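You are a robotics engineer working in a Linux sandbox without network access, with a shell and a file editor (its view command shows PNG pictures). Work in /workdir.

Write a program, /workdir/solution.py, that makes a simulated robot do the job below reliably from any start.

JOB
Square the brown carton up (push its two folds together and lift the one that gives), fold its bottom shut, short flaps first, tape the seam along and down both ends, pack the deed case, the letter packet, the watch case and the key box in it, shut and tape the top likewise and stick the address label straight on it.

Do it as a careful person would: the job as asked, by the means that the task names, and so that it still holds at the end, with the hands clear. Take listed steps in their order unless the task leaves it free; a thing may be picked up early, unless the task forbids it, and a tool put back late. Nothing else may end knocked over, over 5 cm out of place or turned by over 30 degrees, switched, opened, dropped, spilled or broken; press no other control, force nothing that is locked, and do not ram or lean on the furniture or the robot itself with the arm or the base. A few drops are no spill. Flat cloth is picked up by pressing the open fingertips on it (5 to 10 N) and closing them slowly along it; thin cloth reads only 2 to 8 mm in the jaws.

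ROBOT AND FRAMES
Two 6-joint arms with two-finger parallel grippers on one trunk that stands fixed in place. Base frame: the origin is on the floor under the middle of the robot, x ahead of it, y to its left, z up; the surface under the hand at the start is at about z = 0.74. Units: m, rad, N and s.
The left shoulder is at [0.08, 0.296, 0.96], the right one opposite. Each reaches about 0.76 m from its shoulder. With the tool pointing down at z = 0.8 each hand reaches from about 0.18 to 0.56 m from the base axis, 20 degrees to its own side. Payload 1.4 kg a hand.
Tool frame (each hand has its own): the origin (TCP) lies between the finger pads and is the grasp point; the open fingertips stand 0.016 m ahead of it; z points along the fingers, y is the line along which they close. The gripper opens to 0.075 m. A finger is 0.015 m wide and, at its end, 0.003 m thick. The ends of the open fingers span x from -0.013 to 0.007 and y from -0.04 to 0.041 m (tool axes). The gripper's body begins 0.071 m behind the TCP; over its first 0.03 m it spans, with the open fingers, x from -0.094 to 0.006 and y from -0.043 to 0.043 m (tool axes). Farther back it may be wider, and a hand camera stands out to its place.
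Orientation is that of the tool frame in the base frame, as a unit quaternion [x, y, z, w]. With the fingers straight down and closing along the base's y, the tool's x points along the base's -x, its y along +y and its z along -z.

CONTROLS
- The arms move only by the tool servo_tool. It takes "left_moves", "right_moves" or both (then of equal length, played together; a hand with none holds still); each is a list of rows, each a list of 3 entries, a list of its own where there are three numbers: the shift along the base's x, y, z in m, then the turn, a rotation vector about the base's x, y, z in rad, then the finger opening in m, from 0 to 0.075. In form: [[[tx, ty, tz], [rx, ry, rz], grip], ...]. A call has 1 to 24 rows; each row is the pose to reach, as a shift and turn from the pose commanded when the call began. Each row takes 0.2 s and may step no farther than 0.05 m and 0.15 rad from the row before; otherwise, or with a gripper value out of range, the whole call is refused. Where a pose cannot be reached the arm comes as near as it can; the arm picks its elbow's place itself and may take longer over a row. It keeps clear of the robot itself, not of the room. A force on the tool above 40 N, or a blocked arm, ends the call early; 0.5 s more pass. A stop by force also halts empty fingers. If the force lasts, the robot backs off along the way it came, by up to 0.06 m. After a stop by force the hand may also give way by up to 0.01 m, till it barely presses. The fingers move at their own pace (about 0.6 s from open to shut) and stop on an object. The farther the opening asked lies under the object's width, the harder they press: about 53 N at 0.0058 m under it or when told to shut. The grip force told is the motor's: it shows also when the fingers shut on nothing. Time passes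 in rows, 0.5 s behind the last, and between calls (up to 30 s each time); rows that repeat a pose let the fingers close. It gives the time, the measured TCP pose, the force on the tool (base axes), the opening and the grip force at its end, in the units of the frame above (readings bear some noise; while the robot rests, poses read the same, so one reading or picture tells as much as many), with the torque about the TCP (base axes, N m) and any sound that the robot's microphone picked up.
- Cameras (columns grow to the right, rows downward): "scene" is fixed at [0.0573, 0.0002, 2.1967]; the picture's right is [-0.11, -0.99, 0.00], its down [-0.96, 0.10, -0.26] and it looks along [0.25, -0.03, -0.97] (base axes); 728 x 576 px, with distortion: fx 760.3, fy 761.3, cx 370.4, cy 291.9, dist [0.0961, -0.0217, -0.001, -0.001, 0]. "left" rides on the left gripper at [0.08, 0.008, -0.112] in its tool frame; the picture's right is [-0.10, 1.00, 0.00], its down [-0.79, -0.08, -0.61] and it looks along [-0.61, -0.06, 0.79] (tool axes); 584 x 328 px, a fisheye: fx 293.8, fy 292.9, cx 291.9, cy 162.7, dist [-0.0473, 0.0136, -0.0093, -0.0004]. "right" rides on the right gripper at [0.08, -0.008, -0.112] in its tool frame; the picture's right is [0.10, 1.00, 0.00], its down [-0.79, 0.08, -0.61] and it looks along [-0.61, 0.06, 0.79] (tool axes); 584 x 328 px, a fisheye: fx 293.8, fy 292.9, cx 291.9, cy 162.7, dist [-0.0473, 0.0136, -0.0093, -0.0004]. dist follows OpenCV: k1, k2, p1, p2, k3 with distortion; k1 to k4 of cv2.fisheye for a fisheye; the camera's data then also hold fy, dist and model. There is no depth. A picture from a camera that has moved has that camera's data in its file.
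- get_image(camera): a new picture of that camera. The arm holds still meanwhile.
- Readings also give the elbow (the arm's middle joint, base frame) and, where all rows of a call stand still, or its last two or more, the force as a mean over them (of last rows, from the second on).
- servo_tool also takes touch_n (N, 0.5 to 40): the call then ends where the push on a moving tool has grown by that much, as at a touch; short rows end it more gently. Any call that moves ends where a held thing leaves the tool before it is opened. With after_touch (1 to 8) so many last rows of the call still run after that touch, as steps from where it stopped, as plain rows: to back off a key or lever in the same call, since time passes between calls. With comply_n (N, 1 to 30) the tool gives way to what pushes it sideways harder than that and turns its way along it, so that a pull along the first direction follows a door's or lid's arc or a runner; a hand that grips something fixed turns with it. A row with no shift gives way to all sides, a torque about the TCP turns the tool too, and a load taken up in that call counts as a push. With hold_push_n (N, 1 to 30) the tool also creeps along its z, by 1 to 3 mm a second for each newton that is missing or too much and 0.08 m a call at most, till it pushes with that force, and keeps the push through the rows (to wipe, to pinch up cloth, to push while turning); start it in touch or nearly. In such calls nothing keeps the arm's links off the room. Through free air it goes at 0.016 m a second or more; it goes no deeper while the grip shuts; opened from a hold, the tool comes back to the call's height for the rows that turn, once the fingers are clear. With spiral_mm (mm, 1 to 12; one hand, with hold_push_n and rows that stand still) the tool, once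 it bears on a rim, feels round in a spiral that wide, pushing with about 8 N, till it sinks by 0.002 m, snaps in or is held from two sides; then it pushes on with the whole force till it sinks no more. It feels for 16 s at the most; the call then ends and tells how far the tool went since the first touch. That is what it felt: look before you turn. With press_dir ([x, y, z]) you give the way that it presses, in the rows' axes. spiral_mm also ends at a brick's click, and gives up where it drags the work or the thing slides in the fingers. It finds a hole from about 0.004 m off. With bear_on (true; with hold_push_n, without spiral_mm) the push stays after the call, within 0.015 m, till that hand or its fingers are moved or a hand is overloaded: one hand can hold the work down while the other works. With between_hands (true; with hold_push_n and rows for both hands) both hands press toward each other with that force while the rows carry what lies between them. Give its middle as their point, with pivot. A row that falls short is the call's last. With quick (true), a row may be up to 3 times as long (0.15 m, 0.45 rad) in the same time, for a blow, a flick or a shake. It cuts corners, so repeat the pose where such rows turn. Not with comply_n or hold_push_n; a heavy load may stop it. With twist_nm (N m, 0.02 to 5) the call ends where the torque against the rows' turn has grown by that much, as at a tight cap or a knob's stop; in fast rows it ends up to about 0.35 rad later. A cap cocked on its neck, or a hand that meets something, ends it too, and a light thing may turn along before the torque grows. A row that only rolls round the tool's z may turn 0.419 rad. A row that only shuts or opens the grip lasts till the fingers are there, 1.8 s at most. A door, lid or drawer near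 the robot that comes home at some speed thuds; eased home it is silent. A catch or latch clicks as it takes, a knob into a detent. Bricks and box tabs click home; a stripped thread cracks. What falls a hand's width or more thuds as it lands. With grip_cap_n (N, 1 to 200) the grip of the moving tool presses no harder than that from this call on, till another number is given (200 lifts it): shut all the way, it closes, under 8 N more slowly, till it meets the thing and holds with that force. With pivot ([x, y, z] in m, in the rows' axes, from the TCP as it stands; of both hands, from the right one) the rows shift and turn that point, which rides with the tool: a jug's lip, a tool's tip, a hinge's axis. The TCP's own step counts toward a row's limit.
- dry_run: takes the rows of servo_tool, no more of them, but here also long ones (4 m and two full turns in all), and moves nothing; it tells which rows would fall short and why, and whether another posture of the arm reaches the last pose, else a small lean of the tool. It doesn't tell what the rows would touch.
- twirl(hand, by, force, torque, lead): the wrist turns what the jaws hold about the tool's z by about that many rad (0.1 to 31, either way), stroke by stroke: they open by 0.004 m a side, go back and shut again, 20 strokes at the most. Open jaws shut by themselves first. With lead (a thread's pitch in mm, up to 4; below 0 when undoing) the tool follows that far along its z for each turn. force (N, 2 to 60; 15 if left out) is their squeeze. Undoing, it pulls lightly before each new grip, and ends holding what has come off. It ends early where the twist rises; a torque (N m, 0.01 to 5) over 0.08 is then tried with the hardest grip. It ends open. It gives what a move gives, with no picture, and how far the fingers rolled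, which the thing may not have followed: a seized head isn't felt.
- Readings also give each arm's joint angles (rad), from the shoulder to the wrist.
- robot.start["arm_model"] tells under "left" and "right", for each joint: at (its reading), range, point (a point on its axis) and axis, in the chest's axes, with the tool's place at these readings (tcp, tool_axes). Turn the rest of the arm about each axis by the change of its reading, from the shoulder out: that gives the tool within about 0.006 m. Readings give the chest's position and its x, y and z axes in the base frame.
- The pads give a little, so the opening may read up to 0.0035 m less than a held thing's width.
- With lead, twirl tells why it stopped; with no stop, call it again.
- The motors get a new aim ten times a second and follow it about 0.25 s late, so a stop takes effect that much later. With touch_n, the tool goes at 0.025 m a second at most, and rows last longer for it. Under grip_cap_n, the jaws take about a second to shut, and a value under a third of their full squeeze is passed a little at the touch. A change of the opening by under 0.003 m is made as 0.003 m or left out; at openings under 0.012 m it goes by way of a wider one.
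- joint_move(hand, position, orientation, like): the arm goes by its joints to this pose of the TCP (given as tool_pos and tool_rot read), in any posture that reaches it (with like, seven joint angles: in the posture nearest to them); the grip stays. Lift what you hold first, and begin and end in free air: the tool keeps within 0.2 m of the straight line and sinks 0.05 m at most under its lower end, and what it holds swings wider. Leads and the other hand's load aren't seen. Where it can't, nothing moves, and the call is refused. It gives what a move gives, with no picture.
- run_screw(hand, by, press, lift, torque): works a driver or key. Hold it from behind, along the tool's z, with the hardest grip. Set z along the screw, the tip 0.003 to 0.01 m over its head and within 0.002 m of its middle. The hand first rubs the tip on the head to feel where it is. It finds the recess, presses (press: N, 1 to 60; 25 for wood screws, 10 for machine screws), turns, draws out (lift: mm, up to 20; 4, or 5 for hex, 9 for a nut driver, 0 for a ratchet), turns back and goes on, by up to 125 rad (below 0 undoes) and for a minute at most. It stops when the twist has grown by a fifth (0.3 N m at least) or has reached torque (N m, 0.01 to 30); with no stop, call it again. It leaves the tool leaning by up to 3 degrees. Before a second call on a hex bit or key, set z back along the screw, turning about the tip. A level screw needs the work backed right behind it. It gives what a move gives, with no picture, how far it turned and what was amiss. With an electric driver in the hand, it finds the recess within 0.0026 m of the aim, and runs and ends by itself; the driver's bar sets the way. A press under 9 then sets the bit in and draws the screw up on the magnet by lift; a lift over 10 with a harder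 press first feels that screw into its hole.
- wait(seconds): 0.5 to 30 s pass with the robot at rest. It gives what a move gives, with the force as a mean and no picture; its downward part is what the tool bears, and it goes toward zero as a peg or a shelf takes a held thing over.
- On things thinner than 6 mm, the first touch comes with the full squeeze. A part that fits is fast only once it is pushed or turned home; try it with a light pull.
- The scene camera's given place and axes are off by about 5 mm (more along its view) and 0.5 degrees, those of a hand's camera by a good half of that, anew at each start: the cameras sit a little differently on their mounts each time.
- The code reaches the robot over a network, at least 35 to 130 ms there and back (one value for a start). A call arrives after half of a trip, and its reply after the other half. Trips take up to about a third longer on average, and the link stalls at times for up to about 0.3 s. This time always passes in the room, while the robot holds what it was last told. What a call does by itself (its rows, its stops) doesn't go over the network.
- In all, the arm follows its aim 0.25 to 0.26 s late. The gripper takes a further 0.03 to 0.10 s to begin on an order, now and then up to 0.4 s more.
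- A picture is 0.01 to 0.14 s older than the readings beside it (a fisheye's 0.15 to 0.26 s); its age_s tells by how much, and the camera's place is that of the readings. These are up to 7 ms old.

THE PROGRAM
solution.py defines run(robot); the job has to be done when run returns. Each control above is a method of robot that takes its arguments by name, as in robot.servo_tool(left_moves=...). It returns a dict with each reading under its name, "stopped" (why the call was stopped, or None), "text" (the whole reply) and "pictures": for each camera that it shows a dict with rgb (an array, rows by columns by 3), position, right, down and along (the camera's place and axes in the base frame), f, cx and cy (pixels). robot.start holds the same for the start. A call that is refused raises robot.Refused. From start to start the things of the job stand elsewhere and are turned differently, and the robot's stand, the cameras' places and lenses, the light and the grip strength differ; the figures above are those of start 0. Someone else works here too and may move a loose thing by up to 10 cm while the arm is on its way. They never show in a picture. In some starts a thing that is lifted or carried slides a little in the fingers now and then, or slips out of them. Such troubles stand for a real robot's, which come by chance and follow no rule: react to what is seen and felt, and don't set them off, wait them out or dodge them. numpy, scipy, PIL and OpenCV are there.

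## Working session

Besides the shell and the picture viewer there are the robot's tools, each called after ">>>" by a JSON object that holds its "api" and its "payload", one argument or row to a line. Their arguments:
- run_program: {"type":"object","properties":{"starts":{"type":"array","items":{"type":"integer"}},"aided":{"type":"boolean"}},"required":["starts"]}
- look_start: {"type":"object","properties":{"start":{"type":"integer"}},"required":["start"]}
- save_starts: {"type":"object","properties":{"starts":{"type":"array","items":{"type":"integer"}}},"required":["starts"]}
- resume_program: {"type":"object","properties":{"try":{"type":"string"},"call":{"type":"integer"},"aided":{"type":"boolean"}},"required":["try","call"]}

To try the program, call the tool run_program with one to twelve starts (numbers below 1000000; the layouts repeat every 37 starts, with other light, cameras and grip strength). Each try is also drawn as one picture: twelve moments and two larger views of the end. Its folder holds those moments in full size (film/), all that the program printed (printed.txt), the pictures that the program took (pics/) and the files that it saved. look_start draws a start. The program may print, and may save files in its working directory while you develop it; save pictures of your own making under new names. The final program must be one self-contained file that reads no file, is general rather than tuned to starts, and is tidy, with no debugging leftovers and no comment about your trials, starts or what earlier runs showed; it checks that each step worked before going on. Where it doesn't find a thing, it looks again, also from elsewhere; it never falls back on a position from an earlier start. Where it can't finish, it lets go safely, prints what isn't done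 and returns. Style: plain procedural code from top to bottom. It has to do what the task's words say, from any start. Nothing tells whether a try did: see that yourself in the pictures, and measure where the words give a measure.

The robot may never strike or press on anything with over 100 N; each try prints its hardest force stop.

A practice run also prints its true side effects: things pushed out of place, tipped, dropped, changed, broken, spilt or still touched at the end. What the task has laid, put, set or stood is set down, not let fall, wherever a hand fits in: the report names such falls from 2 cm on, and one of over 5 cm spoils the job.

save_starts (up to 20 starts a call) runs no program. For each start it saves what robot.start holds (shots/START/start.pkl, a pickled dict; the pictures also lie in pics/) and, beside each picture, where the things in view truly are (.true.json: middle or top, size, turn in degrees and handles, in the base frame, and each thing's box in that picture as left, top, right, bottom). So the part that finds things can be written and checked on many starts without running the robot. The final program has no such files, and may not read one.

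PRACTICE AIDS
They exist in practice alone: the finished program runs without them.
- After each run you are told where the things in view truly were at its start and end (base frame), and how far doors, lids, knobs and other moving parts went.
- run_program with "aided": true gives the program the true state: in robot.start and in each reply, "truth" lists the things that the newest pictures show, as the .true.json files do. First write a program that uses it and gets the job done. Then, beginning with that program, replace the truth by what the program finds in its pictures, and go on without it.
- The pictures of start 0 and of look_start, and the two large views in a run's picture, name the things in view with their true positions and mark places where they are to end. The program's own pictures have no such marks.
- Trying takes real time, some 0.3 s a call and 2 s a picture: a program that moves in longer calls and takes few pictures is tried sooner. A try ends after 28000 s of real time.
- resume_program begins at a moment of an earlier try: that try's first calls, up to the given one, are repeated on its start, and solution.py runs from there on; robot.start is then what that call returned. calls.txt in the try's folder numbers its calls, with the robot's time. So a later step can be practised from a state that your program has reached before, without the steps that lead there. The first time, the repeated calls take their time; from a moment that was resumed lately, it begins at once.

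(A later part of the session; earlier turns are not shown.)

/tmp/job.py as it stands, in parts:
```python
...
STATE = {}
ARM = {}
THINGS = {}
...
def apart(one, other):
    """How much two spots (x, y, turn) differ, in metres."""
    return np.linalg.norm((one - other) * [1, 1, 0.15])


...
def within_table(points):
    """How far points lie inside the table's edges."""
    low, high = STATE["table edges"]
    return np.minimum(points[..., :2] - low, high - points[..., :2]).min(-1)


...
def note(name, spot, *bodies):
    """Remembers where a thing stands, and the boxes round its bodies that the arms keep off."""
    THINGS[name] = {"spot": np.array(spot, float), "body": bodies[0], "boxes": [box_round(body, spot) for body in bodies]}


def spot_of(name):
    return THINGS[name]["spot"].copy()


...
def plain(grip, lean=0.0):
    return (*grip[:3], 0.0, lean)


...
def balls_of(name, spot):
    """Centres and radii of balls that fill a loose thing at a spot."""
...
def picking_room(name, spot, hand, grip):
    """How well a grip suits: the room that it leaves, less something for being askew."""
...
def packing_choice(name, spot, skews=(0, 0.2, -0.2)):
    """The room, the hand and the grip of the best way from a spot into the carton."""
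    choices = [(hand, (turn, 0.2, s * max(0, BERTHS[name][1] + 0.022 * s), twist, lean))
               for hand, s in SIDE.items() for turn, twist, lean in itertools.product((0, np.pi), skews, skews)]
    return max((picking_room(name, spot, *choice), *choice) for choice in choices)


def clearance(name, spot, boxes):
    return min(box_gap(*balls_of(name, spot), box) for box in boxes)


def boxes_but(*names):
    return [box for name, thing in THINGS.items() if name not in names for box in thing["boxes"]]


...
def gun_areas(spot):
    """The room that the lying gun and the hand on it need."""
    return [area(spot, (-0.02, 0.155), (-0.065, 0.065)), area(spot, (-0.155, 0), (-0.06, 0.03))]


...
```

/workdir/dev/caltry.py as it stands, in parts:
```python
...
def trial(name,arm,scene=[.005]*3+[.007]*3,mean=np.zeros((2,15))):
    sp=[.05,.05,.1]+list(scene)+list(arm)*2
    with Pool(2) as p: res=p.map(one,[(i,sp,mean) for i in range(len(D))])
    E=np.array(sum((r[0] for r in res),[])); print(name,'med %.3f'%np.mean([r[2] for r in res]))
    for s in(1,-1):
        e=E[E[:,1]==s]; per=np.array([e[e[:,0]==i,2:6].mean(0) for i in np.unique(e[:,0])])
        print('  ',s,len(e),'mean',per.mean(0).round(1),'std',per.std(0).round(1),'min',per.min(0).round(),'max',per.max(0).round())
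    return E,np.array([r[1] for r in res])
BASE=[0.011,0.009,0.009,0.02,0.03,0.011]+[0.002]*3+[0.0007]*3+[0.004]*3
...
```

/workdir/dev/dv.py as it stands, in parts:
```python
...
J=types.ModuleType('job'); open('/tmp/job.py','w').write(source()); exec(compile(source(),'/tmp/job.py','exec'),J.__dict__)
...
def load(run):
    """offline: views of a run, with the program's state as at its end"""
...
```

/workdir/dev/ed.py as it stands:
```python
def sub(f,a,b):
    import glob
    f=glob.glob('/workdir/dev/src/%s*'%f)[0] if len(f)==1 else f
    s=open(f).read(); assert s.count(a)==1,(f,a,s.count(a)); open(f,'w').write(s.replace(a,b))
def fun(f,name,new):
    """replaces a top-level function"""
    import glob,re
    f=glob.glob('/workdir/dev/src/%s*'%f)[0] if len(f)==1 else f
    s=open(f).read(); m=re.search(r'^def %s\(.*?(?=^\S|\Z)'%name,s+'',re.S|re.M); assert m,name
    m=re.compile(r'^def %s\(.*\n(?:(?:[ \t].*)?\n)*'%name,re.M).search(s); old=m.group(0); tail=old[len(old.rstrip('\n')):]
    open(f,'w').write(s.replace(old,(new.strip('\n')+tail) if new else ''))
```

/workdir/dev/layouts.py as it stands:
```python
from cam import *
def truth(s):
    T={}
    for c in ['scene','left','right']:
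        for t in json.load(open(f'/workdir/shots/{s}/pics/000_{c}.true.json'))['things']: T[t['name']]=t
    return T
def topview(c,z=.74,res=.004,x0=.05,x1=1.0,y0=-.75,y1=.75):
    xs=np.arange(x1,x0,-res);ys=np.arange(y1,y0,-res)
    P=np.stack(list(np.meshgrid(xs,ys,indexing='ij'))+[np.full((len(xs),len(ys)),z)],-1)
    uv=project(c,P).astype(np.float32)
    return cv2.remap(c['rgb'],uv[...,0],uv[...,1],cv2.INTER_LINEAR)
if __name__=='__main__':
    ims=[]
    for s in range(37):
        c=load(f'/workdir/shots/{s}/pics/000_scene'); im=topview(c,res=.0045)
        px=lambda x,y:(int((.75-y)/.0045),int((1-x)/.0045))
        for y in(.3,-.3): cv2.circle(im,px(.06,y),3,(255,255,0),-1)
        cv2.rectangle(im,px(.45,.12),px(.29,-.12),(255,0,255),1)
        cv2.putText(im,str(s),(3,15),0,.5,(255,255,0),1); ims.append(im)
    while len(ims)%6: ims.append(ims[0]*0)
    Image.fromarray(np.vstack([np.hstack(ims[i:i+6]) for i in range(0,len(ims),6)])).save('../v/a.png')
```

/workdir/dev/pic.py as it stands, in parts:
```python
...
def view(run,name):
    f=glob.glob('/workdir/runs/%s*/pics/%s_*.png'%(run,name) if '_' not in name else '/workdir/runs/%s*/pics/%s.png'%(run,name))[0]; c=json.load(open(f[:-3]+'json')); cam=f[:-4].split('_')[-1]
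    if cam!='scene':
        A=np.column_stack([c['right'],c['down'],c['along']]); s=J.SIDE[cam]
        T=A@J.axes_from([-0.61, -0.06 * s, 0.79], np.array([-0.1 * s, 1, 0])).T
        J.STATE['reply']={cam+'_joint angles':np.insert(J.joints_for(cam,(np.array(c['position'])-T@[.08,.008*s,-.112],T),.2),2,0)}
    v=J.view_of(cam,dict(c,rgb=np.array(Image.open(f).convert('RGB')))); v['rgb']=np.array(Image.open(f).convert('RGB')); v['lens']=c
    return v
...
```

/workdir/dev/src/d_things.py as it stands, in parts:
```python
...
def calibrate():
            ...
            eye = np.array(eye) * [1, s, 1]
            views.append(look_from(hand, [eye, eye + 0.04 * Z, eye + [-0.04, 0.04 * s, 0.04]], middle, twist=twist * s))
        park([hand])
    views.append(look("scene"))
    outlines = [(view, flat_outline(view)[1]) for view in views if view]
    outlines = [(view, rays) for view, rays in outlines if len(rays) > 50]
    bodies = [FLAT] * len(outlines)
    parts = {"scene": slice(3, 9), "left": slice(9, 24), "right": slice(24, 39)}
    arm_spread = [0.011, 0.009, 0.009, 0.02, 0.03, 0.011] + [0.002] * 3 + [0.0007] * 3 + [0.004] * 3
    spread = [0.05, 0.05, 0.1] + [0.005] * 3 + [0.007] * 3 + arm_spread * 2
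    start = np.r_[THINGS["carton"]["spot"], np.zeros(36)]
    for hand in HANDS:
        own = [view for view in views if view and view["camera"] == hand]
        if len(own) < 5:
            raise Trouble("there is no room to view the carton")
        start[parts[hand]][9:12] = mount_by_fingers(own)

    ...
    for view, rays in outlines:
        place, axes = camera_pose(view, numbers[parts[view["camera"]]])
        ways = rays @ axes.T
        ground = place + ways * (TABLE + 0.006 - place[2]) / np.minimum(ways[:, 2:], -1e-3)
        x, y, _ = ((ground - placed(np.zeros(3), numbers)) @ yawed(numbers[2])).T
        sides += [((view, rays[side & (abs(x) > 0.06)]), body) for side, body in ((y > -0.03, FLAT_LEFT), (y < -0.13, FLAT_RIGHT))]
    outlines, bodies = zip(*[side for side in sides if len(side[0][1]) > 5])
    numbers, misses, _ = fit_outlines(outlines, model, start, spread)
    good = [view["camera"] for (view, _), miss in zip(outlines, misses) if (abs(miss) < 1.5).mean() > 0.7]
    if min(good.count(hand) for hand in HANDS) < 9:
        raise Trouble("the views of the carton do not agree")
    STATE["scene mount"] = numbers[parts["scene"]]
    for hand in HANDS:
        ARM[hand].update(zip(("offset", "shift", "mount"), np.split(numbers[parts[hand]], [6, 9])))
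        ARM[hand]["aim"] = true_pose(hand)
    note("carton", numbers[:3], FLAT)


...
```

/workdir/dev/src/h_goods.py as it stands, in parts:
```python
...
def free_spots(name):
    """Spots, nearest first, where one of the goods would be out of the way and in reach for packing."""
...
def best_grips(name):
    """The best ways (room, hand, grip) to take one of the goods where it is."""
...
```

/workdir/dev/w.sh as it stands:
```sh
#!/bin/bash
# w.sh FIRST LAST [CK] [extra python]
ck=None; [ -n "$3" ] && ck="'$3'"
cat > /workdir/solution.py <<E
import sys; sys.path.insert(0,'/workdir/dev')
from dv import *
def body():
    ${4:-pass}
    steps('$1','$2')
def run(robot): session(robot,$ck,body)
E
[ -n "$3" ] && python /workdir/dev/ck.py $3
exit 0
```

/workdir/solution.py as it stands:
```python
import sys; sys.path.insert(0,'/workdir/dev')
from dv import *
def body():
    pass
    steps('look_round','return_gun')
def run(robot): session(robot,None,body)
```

```bash
cd /workdir && sed -n '1,/^def rearing/p' dev/src/e_carton.py; sed -n '/^def slide_flat/,/^def fingertip_way/p' dev/src/e_carton.py; sed -n '/^def square_up/,/^def shut(/p' dev/src/f_flaps.py;  sed -n '1,/^def look_round/p' dev/src/j_run.py
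```

```text
# ---------------------------------------------------------------- squaring and turning the carton

HALF = np.array([0.051, 0.123, 0.083])
SLACK = 0.75
ONE_END_SHUT, BOTH_ENDS_SHUT = 0.1836, 0.1052
# The carton bottom up, on its side and upright, and where the bottom's tape then shows on an end wall.
TIPPED = [(tube(ONE_END_SHUT), (0, 0.159)), (standing([ONE_END_SHUT, 0.246, 0.166]) - 0.0392 * X, (0.03, 0.083)),
          (tube(ONE_END_SHUT), (0, 0.023))]


def folds_held(spot, force, angle=0.035, lean=0.7, gap=0.0, above=0.0):
    """Both hands' shut fingers in the folds, when the end walls have risen by an angle."""
    axes, wall = yawed(spot[2]), np.array([0, -np.cos(angle), np.sin(angle)])
    points = {"left": (0.12 + gap) * Y, "right": 0.161 * wall - (0.118 + gap) * Y}
    pushes = {"left": -(force * np.cos(angle) + np.sin(angle)) * Y, "right": -force * wall + np.sin(angle) * Y}
    leans = {"left": -np.interp(angle, [0.9, 1.5], [0.25, 0.6]), "right": lean}
    return {hand: tip_pose(placed(points[hand] + (0.0025 + above + ARM[hand]["felt"]) * Z, spot),
                           axes @ rot(leans[hand] * X) @ DOWN, axes @ pushes[hand]) for hand in HANDS}


def raise_walls():
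    """Pushes the lying carton's folds together and lifts the right one till the end walls stand upright."""
    spot = spot_of("carton")
    set_opening(HANDS, 0)
    travel(folds_held(spot, 0, gap=0.016, above=0.05))
    expect_carton()
    risen = find_carton(lying, ("scene", "right"), angles=(0.035, 0.3, 0.6))
    risen, spot = risen if risen and risen > 0.08 else 0.035, spot_of("carton")
    feel_table(folds_held(spot, 0, 0, gap=0.016, above=-0.0015))
    move(together([folds_held(spot, 0, risen, gap=0.016, above=0.005), folds_held(spot, 0, risen, gap=0.005)]), 0.006)
    angles = np.r_[[risen] * 6, np.linspace(risen, risen + 0.165, 5)[1:], np.linspace(risen + 0.165, np.pi / 2, 16)[1:]]
    forces = np.interp(angles + 2 * risen, [0.27, 0.36, 0.67], [16, 12, 6]) * np.minimum(1, np.arange(1, 26) / 6)
    play(together([folds_held(spot, force, angle) for force, angle in zip(forces, angles)]))
    move({"left": [folds_held(spot, 0, np.pi / 2, gap=gap, above=above)["left"][:2]
                   for gap, above in ((0.013, 0.006), (0.025, 0.06), (0.07, 0.14))]}, 0.02)
    if not find_carton(lying(np.pi / 2)) or apart(spot_of("carton"), spot) > 0.025:
        raise Trouble("the carton's walls have not risen")


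def rearing(start, end, up, depth=0.035):
def slide_flat(goal):
    """Draws the lying carton to a spot."""
    points = {"left": np.array([0, 0.06, 0.007]), "right": np.array([0, -0.17, 0.01])}
    for _ in range(4):
        park()
        risen, start = find_lying_carton(look("scene")), spot_of("carton")
        if apart(start, goal) < (0.017 if risen < 0.3 else 0.04):
            return
        drag({hand: max((dragging(hand, start, goal, points[hand] + x * X, tilt) for tilt in (0, 0.3, 0.55) for x in (-0.04, 0.04)),
                        key=lambda way: min(0.02, room(hand, way, 0.03))) for hand in HANDS})
    raise Trouble("the flat carton did not slide")


def fingertip_way(hand, frames, half, force, stance):
def square_up():
    """Opens the carton and stands it up, unless it is seen to stand already, and brings its walls square."""
    park()
    if THINGS["carton"]["body"][:, 2].max() < 0.2 or not find_carton(open_tube, angles=(0.6, 1.0, 1.4)):
        slide_flat(STATE["opening spot"])
        raise_walls()
        stand_up()
    bring_square(0.182, locate_carton(open_tube, (0.6, 1.0, 1.4)))


def shut(height):


# ---------------------------------------------------------------- the job

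def area(spot, x, y):
    """A low box on the table, between two x and two y about a spot."""
    return box_round(np.array([x, y, (0, 0.06)]).T, spot)


def plan_work():
    """Chooses where the carton is opened and where it is to stand, and the room that is kept free for that."""
    start, edge = spot_of("carton"), STATE["table edges"][0, 0]
    STATE["turning x"] = min([0.455] + [0.25 + box_gap(np.array([[0.4, 0, TABLE]]), 0, thing["boxes"][0])
                                        for name, thing in THINGS.items() if name == "poster"])
    for y in np.arange(np.clip(start[1], 0, 0.08), -0.11, -0.01):
        flat = np.array([np.clip(start[0], 0.42, STATE["turning x"] - 0.005), y, 0])
        balls = arm_balls("left", folds_held(flat, 0, np.pi / 2)["left"], 0), (placed(FLAT, flat), 0.02)
        if min(box_gap(*some, box) for some in balls for box in THINGS["feeder"]["boxes"]) > 0.025:
            break
    for x, y in ((0.405, 0), (0.395, -0.015), (0.385, -0.03)):
        work = np.array([np.clip(edge + 0.09, x, 0.43 + y), y, 0])
        if min(box_gap(placed(tube(0.1), work), 0, box) for box in THINGS["feeder"]["boxes"]) > 0.04:
            break
    kept = [box_round(FLAT, spot) for spot in np.linspace(start, flat, 4)[1:]]
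    kept += [area(flat, (-0.12, 0.1), (-0.39, 0.17)), area(work, (-0.14, 0.19), (-0.2, 0.2))]
    STATE.update({"opening spot": flat, "work spot": work, "kept free": kept})


def gun_stand(movable):
    """Where the gun is best laid, turned so that it can be taken in the grip for taping, if some goods can be moved."""
    _, grip = carrying_choice(spot_of("gun"))
    loose = ["gun", "carton", *movable]

    def score(spot):
        free = min(within_table(placed(ROLL.mean(0), spot)) - 0.025, within_table(placed(ROLLER, spot)) + 0.01,
                   clearance("gun", spot, STATE["kept free"] + boxes_but("gun", *movable)) + 0.01)
        if free < 0:
            return free - 1
        free = min(0.022, free, gun_room(spot, grip, loose), gun_room(spot, gun_grip(*TAPING_GRIP), loose))
        inside = min(0.15, within_table(placed(ROLL.mean(0), spot)))
        return free + 0.15 * inside - 0.012 * any(in_guns_way(name, spot) for name in movable)

    spots = itertools.product(np.arange(0.25, 0.56, 0.025), np.arange(-0.36, -0.7, -0.025), np.arange(0.4, 1.9, 0.15))
    return max(np.array(list(spots)), key=score)


def gun_areas(spot):
    """The room that the lying gun and the hand on it need."""
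    return [area(spot, (-0.02, 0.155), (-0.065, 0.065)), area(spot, (-0.155, 0), (-0.06, 0.03))]


def in_guns_way(name, spot):
    return clearance(name, spot_of(name), gun_areas(spot)) < 0.012


def make_room():
    """Moves the gun, and those goods that are in the way or would be behind the carton, to the sides."""
    plan_work()
    stand = STATE["gun's stand"] = gun_stand(GOODS)
    waiting = [name for name in GOODS if clearance(name, spot_of(name), STATE["kept free"] + gun_areas(stand)) < 0.012
               or spot_of(name)[0] > 0.4 + 0.6 * abs(spot_of(name)[1])]
    for name in waiting * 2:
        if name in waiting and persist(put_aside, name):
            waiting.remove(name)
    if any(in_guns_way(name, stand) for name in waiting):
        STATE["gun's stand"] = gun_stand([])
    persist(move_gun, STATE["gun's stand"], tries=6)
    for name in waiting:
        persist(put_aside, name, -0.005)


def return_gun():
    """Puts the gun back where it lay at first; the carton is slid aside if it stands in the way."""
    home, start, body = STATE["gun's home"], spot_of("carton"), tube(BOTH_ENDS_SHUT)
    centres, radii = balls_of("gun", home)

    def score(spot):
        feeder = min(box_gap(placed(body * [1, t, 0.3], spot), 0, box) for t in (0.5, 1) for box in THINGS["feeder"]["boxes"])
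        return min(0.03, box_gap(centres, radii, box_round(body, spot)) - 0.025, feeder) - 0.02 * apart(spot, start)

    spots = [start] + [np.array([x, y, start[2]]) for x in (STATE["work spot"][0], max(0.36, STATE["table edges"][0, 0] + 0.09))
                       for y in np.arange(start[1], 0.24, 0.02)]
    persist(turn_to, max(spots, key=score), BOTH_ENDS_SHUT)
    persist(move_gun, home, tries=6)


def look_round():
```

```bash
cd /workdir && cat > /tmp/c.py <<'E'
import sys,warnings; warnings.simplefilter('ignore'); sys.path.insert(0,'/workdir/dev')
from caltry import *
Lo=[.014,.009,.009,.03,.028,.028]
for name,sh in (('x8',[.008,.002,.002]),('x20',[.02,.002,.002]),('xy8',[.008,.008,.002]),('xyz8',[.008]*3)):
    E,N=trial(name,Lo+sh+BASE[9:]); print((N[:,9:18].mean(0)*1e3).round(1),(N[:,9:18].std(0)*1e3).round(1),(N[:,24:33].mean(0)*1e3).round(1),(N[:,24:33].std(0)*1e3).round(1))
E
export OMP_NUM_THREADS=1 OPENBLAS_NUM_THREADS=1; python3 /tmp/c.py
```

```text
x8 med 0.361
   1 120 mean [ 2.4  5.8 -6.4 -5.6] std [3.2 3.  9.7 1.9] min [ -5.  -0. -26.  -8.] max [11. 12. 34. -1.]
   -1 68 mean [-3.4 -5.4  2.   5.4] std [3.  2.9 7.2 2.9] min [-10. -11. -13.  -3.] max [ 2.  2. 22. 12.]
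[ -6.1  -3.3   4.9   7.5  -4.3 -11.7   0.2   0.9  -1.2] [ 8.9  5.   6.2 30.1 25.  35.   5.2  0.8  1. ] [ -6.1  -1.7   5.5  -3.5   1.  -15.3  -2.3  -0.9  -0. ] [ 8.2  5.3  5.3 31.6 24.5 30.4  5.   0.8  1. ]
x20 med 0.360
   1 120 mean [ 2.4  5.8 -6.4 -5.6] std [3.1 3.  9.5 1.9] min [ -4.   0. -27.  -8.] max [10. 12. 34. -1.]
   -1 68 mean [-3.7 -5.5  1.6  5.4] std [2.8 2.8 7.3 2.9] min [-10. -11. -12.  -3.] max [ 1.  1. 23. 12.]
[ -5.5  -3.3   5.    7.5  -4.4 -11.7  -1.5   0.9  -1.2] [ 8.2  5.   6.3 30.1 25.1 34.9  7.8  0.8  1. ] [ -6.7  -1.7   5.4  -3.5   1.  -15.4  -4.4  -0.9  -0. ] [ 8.5  5.3  5.4 31.5 24.4 30.4  7.7  0.8  1. ]
xy8 med 0.360
   1 120 mean [ 3.3  5.8 -6.6 -5.6] std [3.3 3.1 9.7 1.9] min [ -4.   0. -26.  -8.] max [11. 12. 34. -1.]
   -1 68 mean [-2.1 -5.4  1.9  5.3] std [2.9 2.8 7.2 3. ] min [ -9. -12. -13.  -3.] max [ 3.  2. 21. 12.]
[-3.6 -3.7  5.1  7.5 -4.6 -9.6  0.4  2.3 -1.3] [ 8.4  5.   6.1 30.1 25.1 35.4  5.2  2.3  1. ] [ -3.7  -2.    5.7  -3.8   0.7 -12.7  -2.1  -1.8  -0.1] [ 7.4  5.3  5.4 31.4 24.6 30.9  5.   2.5  1. ]
xyz8 med 0.354
   1 120 mean [ 3.4  5.8 -6.5 -5.7] std [3.3 3.  9.6 2. ] min [ -3.   0. -26.  -9.] max [11. 12. 34. -1.]
   -1 68 mean [-2.2 -5.4  2.   5.4] std [2.9 2.8 7.2 3. ] min [ -9. -12. -13.  -3.] max [ 3.  1. 22. 12.]
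[-3.5 -5.2  3.4 10.1 -4.8 -9.3  0.4  2.3 -2.3] [ 8.3  5.3  6.2 30.3 25.1 35.4  5.2  2.3  1.9] [ -3.7  -2.1   5.4  -3.5   0.7 -12.9  -2.1  -1.8  -0.2] [ 7.3  6.3  5.5 32.3 24.6 30.8  5.   2.5  2.1]
```

```bash
cd /workdir && python3 - <<'E'
import sys; sys.path.insert(0,'dev')
from ed import *
sub('d','[0.011, 0.009, 0.009, 0.02, 0.03, 0.011] + [0.002] * 3 +','[0.014, 0.009, 0.009, 0.03, 0.028, 0.028] + [0.008, 0.004, 0.002] +')
sub('d','''    good = [view["camera"] for (view, _), miss in zip(outlines, misses) if (abs(miss) < 1.5).mean() > 0.7]
    if min(good.count(hand) for hand in HANDS) < 9:''','''    good = [view["camera"] for (view, _), miss in zip(outlines, misses) if np.median(abs(miss)) < 2]
    if min(good.count(hand) for hand in HANDS) < 8:''')
E
for f in runs/1[3-5]*/log.txt; do grep -q '^# square_up' $f && echo "$(basename $(dirname $f)) $(sed -n '/^# square_up/,/^# bottom/p' $f | grep 'felt\|!!\|WARN' | sed "s/ *felt//;s/.*!! t[0-9]* square_up the carton's/ !!/;s/ square_up:.*//;s/.*WARN {('r', 'gun'): (\(-0.[0-9]*\).*/g\1/" | tr '\n' '|' | cut -c1-150)"; done | column -c 200
```

```text
bash: column: command not found
```

```bash
cd /workdir && python3 dev/at.py 158_start159 150 266 4 0.75
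```

```text
150 150
115_scene 151 | 118_scene 156 | 119_scene 156 | 120_right 156 | 130_scene 172 | 139_scene 184 | 145_scene 197 | 148_scene 202 | 149_scene 202 | 150_right 202 | 160_scene 218 | 169_scene 231 | 175_scene 244 | 178_scene 248 | 179_scene 249 | 180_right 249 | 190_scene 264 | 
```

View /workdir/v/a.png

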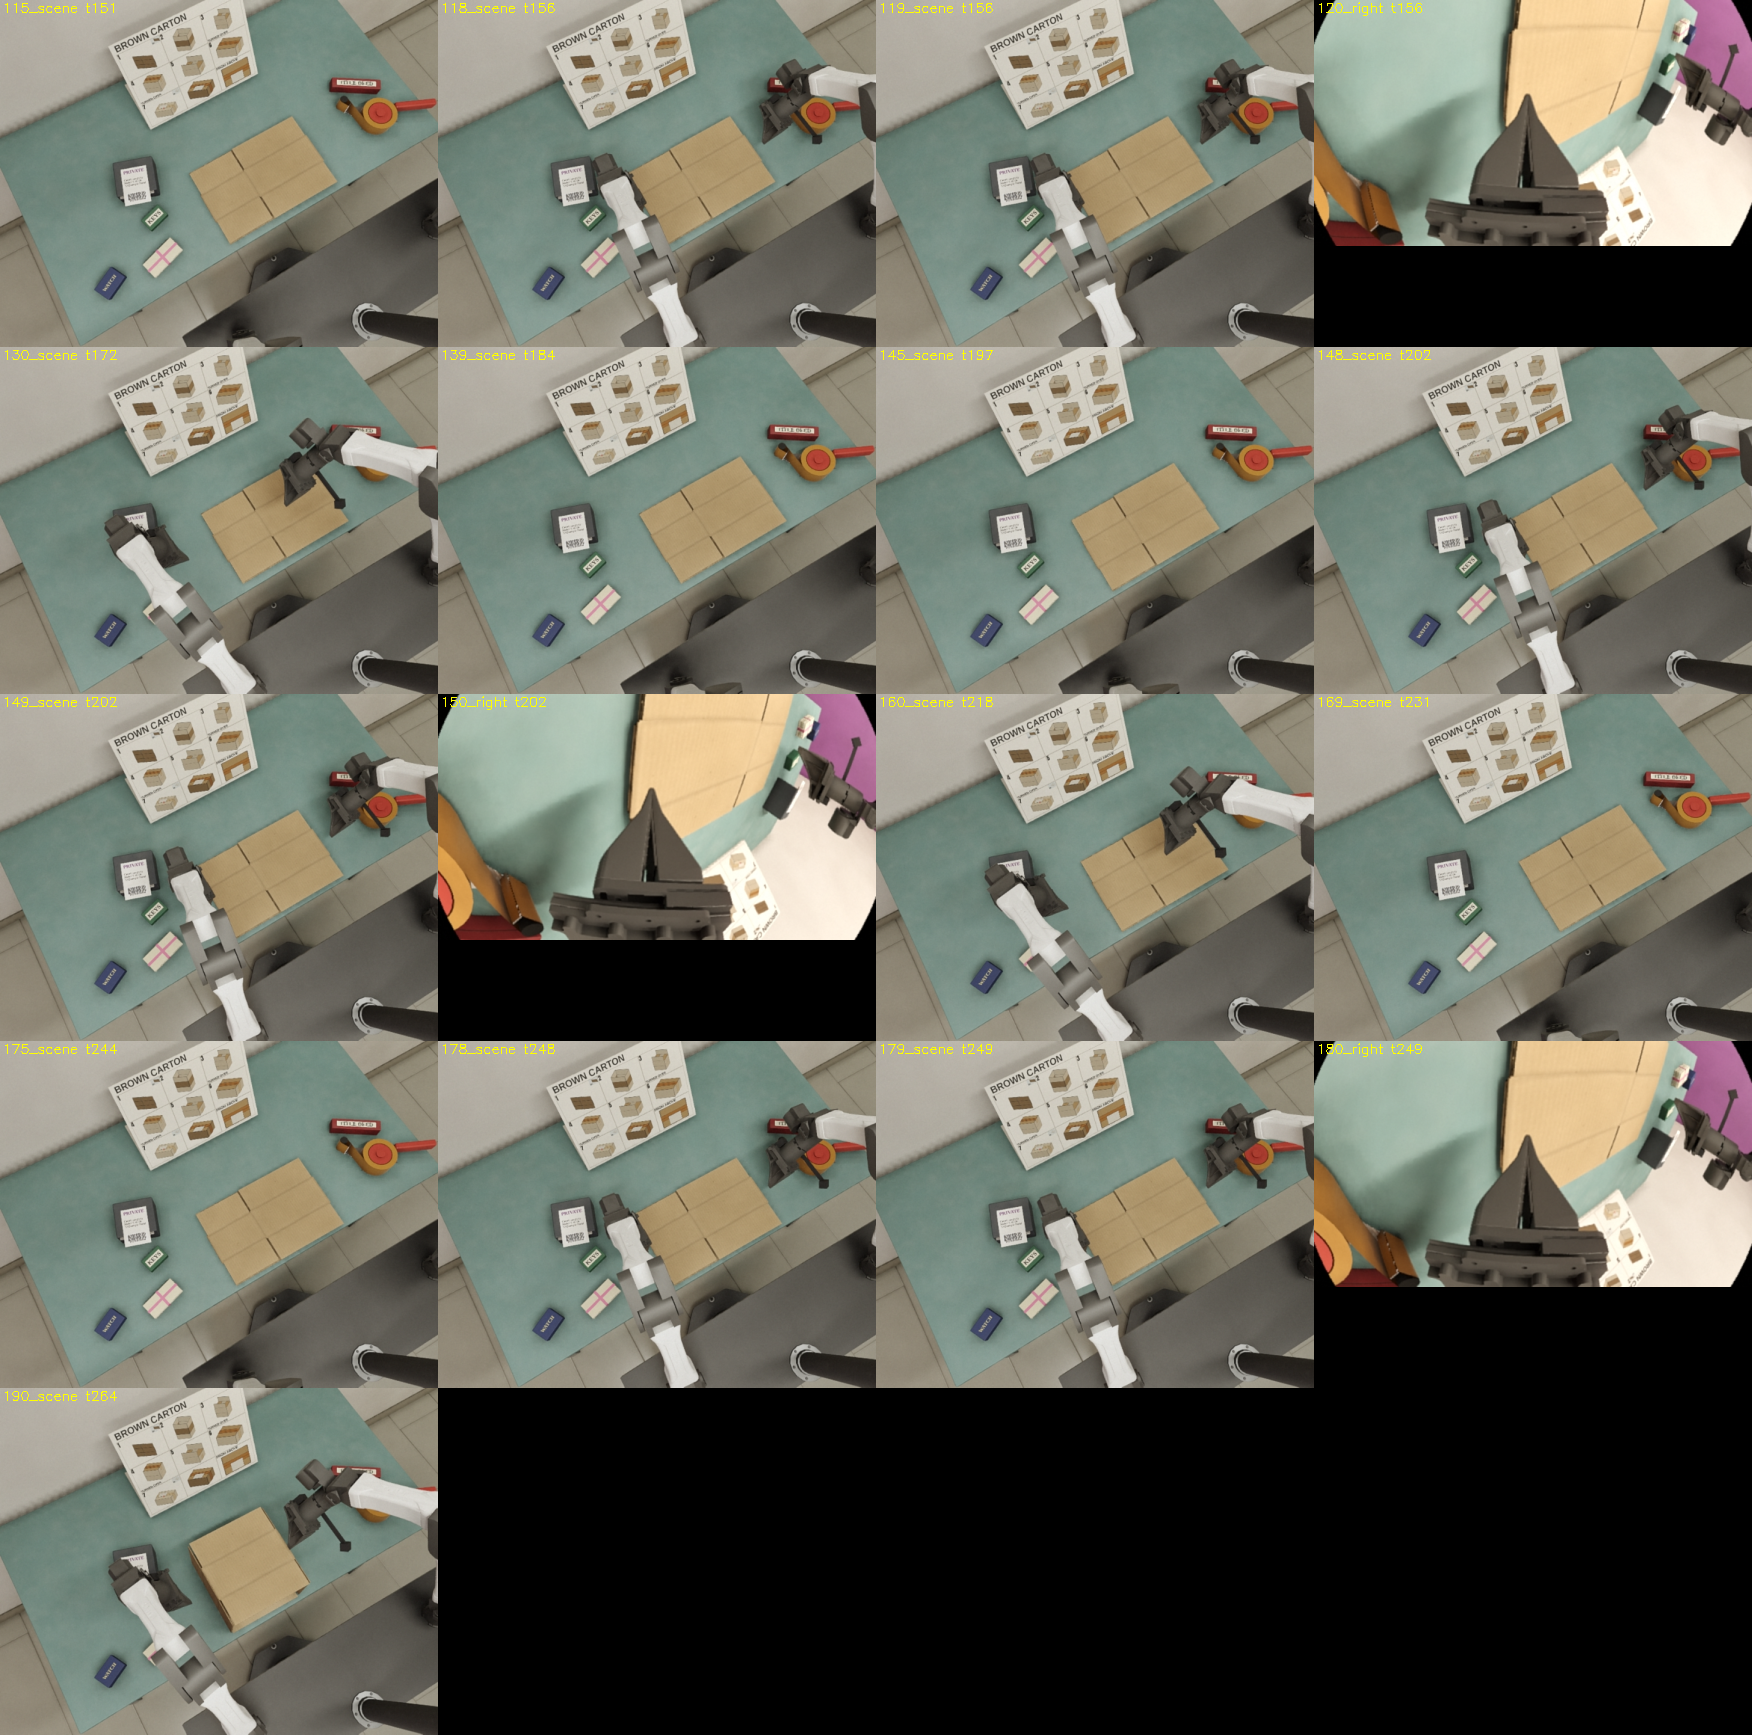

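```bash
cd /workdir && for f in runs/1[3-5]*/log.txt; do grep -q '^# square_up' $f && echo -n "$(basename $(dirname $f) | sed 's/.*start//'):$(sed -n '/^# square_up/,/^# bottom/p' $f | grep 'felt\|!!\|WARN.*raise_walls:[0-9]*$' | sed "s/ *felt//;s/.*!! t[0-9]* square_up the carton's/ !!/;s/ square_up:.*//;s/.*WARN {('r', 'gun'): (\(-0.[0-9]*\).*/g\1/" | tr '\n' '|' | cut -c1-150)  "; done; grep -h 'trying again' runs/149*/printed.txt | cut -c1-100
```

```text
62: l -1.2 r 0.0|  66: l -2.9 r -1.4|  91: l -3.8 r 0.7|   WARN {('l', 'table'): (-0.004, 0, 7)} run:6 body:5|  111: l -3.5 r -0.1|  112: l -5.5 r -1.0|   WARN {('l', 'table'): (-0.003, 0, 6)} run:6 body:5|  113: l -1.0 r -0.6|  114: l -3.6 r -1.6|  112: l -4.5 r -0.6|  115: l -1.8 r 1.9|  116: l -4.0 r -1.1|  117: l -2.6 r 0.1|  118: l -2.5 r -2.0|  119: l -1.0 r -2.7|  120: l -3.5 r 0.7|   WARN {('l', 'table'): (-0.003, 0, 7)} run:6 body:5|  121: l -3.5 r -2.7|g-0.004|  122: l -1.3 r -0.7|  123: l -3.0 r -1.1|  119: l -1.8 r -2.1|  124: l -2.0 r -1.3|  125: l -1.5 r -0.6|  127: l -2.2 r -1.3|  129: l -2.0 r 0.9|  130: l -1.5 r -2.1|  131: l -2.1 r -0.2|  132: l -0.6 r -1.2|  133: l -2.4 r -1.5|  134: l -1.4 r -3.3|g-0.003|  135: l -1.8 r -2.0|  136: l -1.4 r 1.2|  137: l -2.9 r -0.5|  139: l -4.0 r 0.3|   WARN {('l', 'table'): (-0.004, 0, 7)} run:6 body:5|  140: l -0.8 r -0.3|  141: l -3.9 r -0.7|  142: l -2.3 r -0.5|  143: l -4.9 r -1.7|   WARN {('l', 'table'): (-0.003, 0, 6)} run:6 body:5|  144: l -4.1 r 2.4|  147: l -1.7 r -1.8|  148: l -4.0 r -0.9|  173: l -2.1 r 0.1|  175: l -0.3 r -1.7|g-0.01|  178: l -4.3 r -0.4|  207: l -1.8 r -0.0|  149: l -3.7 r -0.4|  150: l -2.0 r -0.0|  151: l -2.7 r -0.4|  152: l -4.4 r 1.0|   WARN {('l', 'table'): (-0.002, 0, 6)} run:6 body:5|  153: l -3.5 r -3.1|  154: l -1.3 r -1.1|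  155: l -1.0 r -1.5|  156: l -1.3 r -1.7|  157: l -1.7 r 1.0|  159: l -1.6 r 0.5| !! walls have not risen| l -2.3 r 0.2|g-0.008| !! walls have not risen| l -2.4 r -0.0|g-0.011|  160: l -2.6 r 0.3|  162: l -2.7 r -2.0|g-0.005|  163: l -2.5 r -0.7|  164: l -2.0 r -0.7|  165: l -3.6 r -1.0|  At 153 s: trying again, because the gun has been moved.
At 168 s: trying again, because the deed case is gone.
At 588 s: trying again, because the deed case has been moved.
At 604 s: trying again, because the deed case has been moved.
At 625 s: trying again, because the deed case is gone.
At 199 s: trying again, because the table is not to be felt.
At 491 s: trying again, because the deed case is not rightly between the fingers.
At 519 s: trying again, because the deed case is not rightly between the fingers.
At 546 s: trying again, because the deed case is not rightly between the fingers.
At 572 s: trying again, because the deed case is not rightly between the fingers.
At 600 s: trying again, because the deed case is not rightly between the fingers.
At 620 s: trying again, because the deed case is gone.
At 604 s: trying again, because a thing has slipped out of the left hand.
At 561 s: trying again, because the deed case is not rightly between the fingers.
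At 582 s: trying again, because the deed case is not rightly between the fingers.
At 604 s: trying again, because the deed case is not rightly between the fingers.
At 626 s: trying again, because the deed case is not rightly between the fingers.
At 647 s: trying again, because the deed case is not rightly between the fingers.
At 668 s: trying again, because the deed case is not rightly between the fingers.
```

```bash
cd /workdir && sed -n '1,/^def picking_poses/p' dev/src/h_goods.py; cat dev/pl.sh; sed -n 1,60p dev/plans.py; cat > /tmp/d.py <<'E'
import sys; sys.path.insert(0,'/workdir/dev')
from dv import *
a,b,c,t=pickle.load(open('/workdir/dev/ck/158_162_make_room.pkl','rb')); J.STATE.update(a); J.ARM.update(b); J.THINGS.update(c)
print(J.STATE['table edges'],J.STATE['work spot'],{n:J.spot_of(n) for n in J.THINGS})
ch=J.best_grips('key box'); print(len(ch),*[(round(c[0],4),c[1],np.array(c[2])) for c in ch[:20]],sep='\n')
import itertools
fs=list(itertools.islice(J.free_spots('key box'),60)); print(len(fs),np.array(fs[:10]))
E
python3 /tmp/d.py
```

```text
# ---------------------------------------------------------------- handling the goods
# A grip is (turned about, tilt along the thing, shift along it, twist, lean across it).
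# The thing turns and leans to suit the jaws as they shut.

# Where the goods go: how far from the seam, how far to the left at least (the right short flap swings deep
# into the carton), and how high over the table.
BERTHS = {"deed case": (0.036, 0.029, 0.008), "letter packet": (-0.03, -0.006, 0.008),
          "watch case": (-0.03, -0.001, 0.032), "key box": (0.036, -0.001, 0.044)}
# Tilts and rolls of the tool at which the fingertips find hold on a thing's top; the later ones reach farther.
DRAWING_POSTURES = [*itertools.product((0.2, 0.45, 0.6, 0.67), (0, 1.3, -1.3, 1.9, -1.9)),
                    (0.85, 1.9), (0.85, -1.9), (1.0, 1.57), (1.0, -1.57)]


def on_good(name, spot, grip, above=0.0):
    """The tool's pose on one of the goods."""
    turn, tilt, shift, twist, lean = grip
    point = placed((size_of(name)[2] - 0.017 + 0.012 * abs(lean) + above) * Z, spot) + yawed(spot[2] + turn) @ X * shift
    return tip_pose(point, yawed(spot[2] + turn + twist) @ rot(lean * X) @ rot(-tilt * Y) @ DOWN)


def plain(grip, lean=0.0):
    return (*grip[:3], 0.0, lean)


def opening_for(name, grip):
    return min(OPEN, size_of(name)[1] + 0.02 + 0.03 * abs(grip[3]) + 0.02 * abs(grip[4]))


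def balls_of(name, spot):
    """Centres and radii of balls that fill a loose thing at a spot."""
    if name == "gun":
        return placed(GUN_BALLS[:, :3], spot), GUN_BALLS[:, 3]
    length, width, height = size_of(name)
    thin = min(width, height)
    points = [(x * (length - thin), y * (width - thin), thin / 2) for x in np.linspace(-0.5, 0.5, 4) for y in (-0.5, 0.5)]
    return placed(np.array(points), spot), np.full(8, thin / 2)


def carry_good(hand, name, grip):
    """Tells the arm what it holds."""
    pose, (centres, radii) = on_good(name, np.zeros(3), plain(grip)), balls_of(name, np.zeros(3))
    ARM[hand]["held balls"] = np.column_stack([(centres - pose[0]) @ pose[1], radii])
    ARM[hand]["good"] = name, THINGS.pop(name)["spot"], grip


def packing_poses(hand, name, carton, grip):
    """From beside the open carton over its flaps and down to a good's place in it."""
    s, turn, (across, _, floor) = SIDE[hand], wrap(carton[2], np.pi), BERTHS[name]

    def at(x, y, above, lean):
        place = placed(np.array([x, y + s * (grip[2] - 0.022), 0]), [*carton[:2], turn])
        return on_good(name, [*place[:2], turn - s * np.pi / 2 - grip[0]], plain(grip, s * lean), above)

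    lean, beside = 0.12 * np.sign(across), s * (0.2 + size_of(name)[0] / 2)
    return [at(0, beside + s * 0.04, 0.1, 0), at(0, beside, 0.205, 0.3), at(0, -0.006, 0.205, 0.3), at(across / 3, -0.006, 0.13, 0.1),
            at(across, -0.003, floor + 0.04, lean), at(across, 0, floor + 0.003, lean)]


def picking_poses(name, spot, grip):
#!/bin/bash
cd /workdir; (python dev/plans.py "list($1)[::2]" $2 > /tmp/p1.txt 2>&1 &  python dev/plans.py "list($1)[1::2]" $2 > /tmp/p2.txt 2>&1; wait)
cat /tmp/p1.txt /tmp/p2.txt | grep -v '^   flat\|^   t ' | sed 's/, / /g;s/  */ /g;s/ 0\./ ./g;s/\[0\./[./g;s/-0\./-./g' | cut -c1-150 | awk '/^==/{s=$2;next}{print s":"$0}'
"""runs the whole job on the kinematic stand-in for some layouts"""
import sys,time; sys.path.insert(0,'/workdir/dev')
from world import *
import dv
ims=[]; last=sys.argv[2] if len(sys.argv)>2 else 'return_gun'
for s in eval(sys.argv[1]):
    J.STATE.clear(); load_world(s); t0=time.time(); before=dict(J.THINGS); print('==',s)
    try:
        for name,step in dv.STEPS[1:]:
            step()
            if name=='make_room':
                im=draw(s,{'k':{'boxes':J.STATE['kept free']}},fill=False); draw(s,before,im,False); ims.append(draw(s,None,im))
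                print('   flat',J.STATE['opening spot'],'work',J.STATE['work spot'],'gun',J.STATE["gun's stand"],'%.3f'%J.gun_room(J.STATE["gun's stand"],J.gun_grip(*J.TAPING_GRIP)))
            if name==last: break
    except J.Trouble as e: print('   TROUBLE',name,e)
    print('   t %.0f cpu %.0f'%(J.STATE['reply']['time_s'],time.time()-t0))
sheet(ims,4)
[[ 0.231 -0.683]
 [ 0.925  0.605]] [0.405 0.    0.   ] {'poster': array([ 0.711, -0.039,  0.033]), 'carton': array([ 0.394,  0.039, -0.102]), 'letter packet': array([0.302, 0.267, 0.224]), 'watch case': array([0.401, 0.358, 0.027]), 'key box': array([0.632, 0.013, 0.603]), 'feeder': array([ 0.559,  0.241, -0.178]), 'deed case': array([ 0.29 , -0.55 ,  1.398]), 'gun': array([ 0.428, -0.548,  0.846])}
9
(np.float64(0.0131), 'right', array([0. , 0.7, 0. , 0. , 0. ]))
(np.float64(0.0128), 'right', array([ 0.   ,  0.7  , -0.015,  0.   ,  0.   ]))
(np.float64(0.0116), 'right', array([ 0.   ,  0.7  , -0.015,  0.4  ,  0.   ]))
(np.float64(0.0115), 'right', array([ 0.  ,  0.7 ,  0.  ,  0.  , -0.25]))
(np.float64(0.0112), 'right', array([ 0.   ,  0.7  , -0.015,  0.   ,  0.25 ]))
(np.float64(0.0112), 'right', array([ 0.   ,  0.7  , -0.015,  0.   , -0.25 ]))
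(np.float64(0.0101), 'right', array([ 0. ,  0.7,  0. , -0.2,  0. ]))
(np.float64(0.0098), 'right', array([ 0.   ,  0.7  , -0.015,  0.2  ,  0.   ]))
(np.float64(0.0098), 'right', array([ 0.   ,  0.7  , -0.015, -0.2  ,  0.   ]))
60 [[0.565 0.375 0.996]
 [0.54  0.375 0.603]
 [0.54  0.375 0.211]
 [0.54  0.375 0.996]
 [0.515 0.375 0.603]
 [0.515 0.375 0.996]
 [0.565 0.375 1.389]
 [0.54  0.375 1.389]
 [0.54  0.4   0.603]
 [0.515 0.375 1.389]]
```

```bash
cd /workdir && python3 - <<'E'
import sys; sys.path.insert(0,'dev')
from ed import *
fun('h','free_spots','''
def behind_carton(spot):
    return spot[0] > 0.4 + 0.6 * abs(spot[1])


def free_spots(name):
    """Spots, nearest first, where one of the goods would be out of the way; first those in reach for packing."""
    start, boxes = spot_of(name), boxes_but(name) + STATE["kept free"] + gun_areas(STATE["gun's stand"])
    spots = np.array(list(itertools.product(np.arange(0.24, 0.68, 0.025), np.arange(-0.75, 0.76, 0.025),
                                            start[2] + np.arange(-4, 5) * np.pi / 8)))
    spots = sorted(spots[within_table(spots) > 0.04], key=lambda spot: apart(spot, start))
    for (gap, in_reach), spot in itertools.product(((0.03, True), (0.016, True), (0.016, False)), spots):
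        if within_table(balls_of(name, spot)[0]).min() > 0.015 and clearance(name, spot, boxes) > gap:
            if packing_choice(name, spot, [0])[0] > gap / 2 if in_reach else not behind_carton(spot):
                yield spot
''')
sub('j','''
               or spot_of(name)[0] > 0.4 + 0.6 * abs(spot_of(name)[1])]''','''
               or behind_carton(spot_of(name))]''')
E
sed -n '/^def load_world/,/^def draw/p' dev/world.py; cat >> /tmp/d.py <<'E'
import time; t=time.time()
for e in J.free_spots('key box'):
    if any(J.picking_room('key box',e,h,J.plain(g))>.008 for _,h,g in ch): print('->',e,time.time()-t); break
E
python3 /tmp/d.py | tail -1
```

```text
def load_world(s):
    T,E,_=pickle.load(open('/workdir/dev/worlds.pkl','rb'))[s%37]; f=F.Fake(s%37); start(f)
    if s>=37:
        r=np.random.default_rng(s); g=np.r_[r.normal([.008,.002],.005),0]; E=E+g[:2]+r.normal(0,.004,(2,2))
        for n,t in T.items():
            d=g+np.r_[r.normal(0,.002,2),0]; t['spot']=t['spot']+d; t['boxes']=[(b[0]+d,b[1],b[2]) for b in t['boxes']]
    J.THINGS.update(T); J.STATE['table edges']=E; return f
K=300
def px(p): return (np.stack([.8-p[...,1],.95-p[...,0]],-1)*K).astype(np.int32)
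COL={'carton':(200,160,90),'gun':(255,90,0),'feeder':(0,0,0),'poster':(255,255,255),'deed case':(150,0,30),'letter packet':(255,150,220),'watch case':(0,0,255),'key box':(0,110,0)}
def draw(tag,things=None,im=None,fill=True):
-> [ 0.615 -0.375  0.211] 11.117125511169434
```

```bash
cd /workdir && python3 - <<'E'
import sys; sys.path.insert(0,'dev')
from ed import *
sub('/workdir/dev/world.py',"J.STATE['table edges']=E; return f","""J.STATE['table edges']=E
    if s>=1000:
        for n in J.GOODS:
            for k in range(30):
                p=J.spot_of(n)+r.uniform(-1,1,3)*[.04,.04,1.6]
                if J.clearance(n,p,J.boxes_but(n))>.02 and J.within_table(J.balls_of(n,p)[0]).min()>.04 and np.hypot(p[0]-.06,abs(p[1])-.3)<.68: J.note(n,p,J.THINGS[n]['body']); break
    return f""")
E
(dev/pl.sh 'range(1000,1074)' pack 2>&1 | grep 'TROUB\|!!\|WARN\|Error' > /tmp/fake.txt &) ; dev/w.sh look_round return_gun
```

```text
(no output)
```

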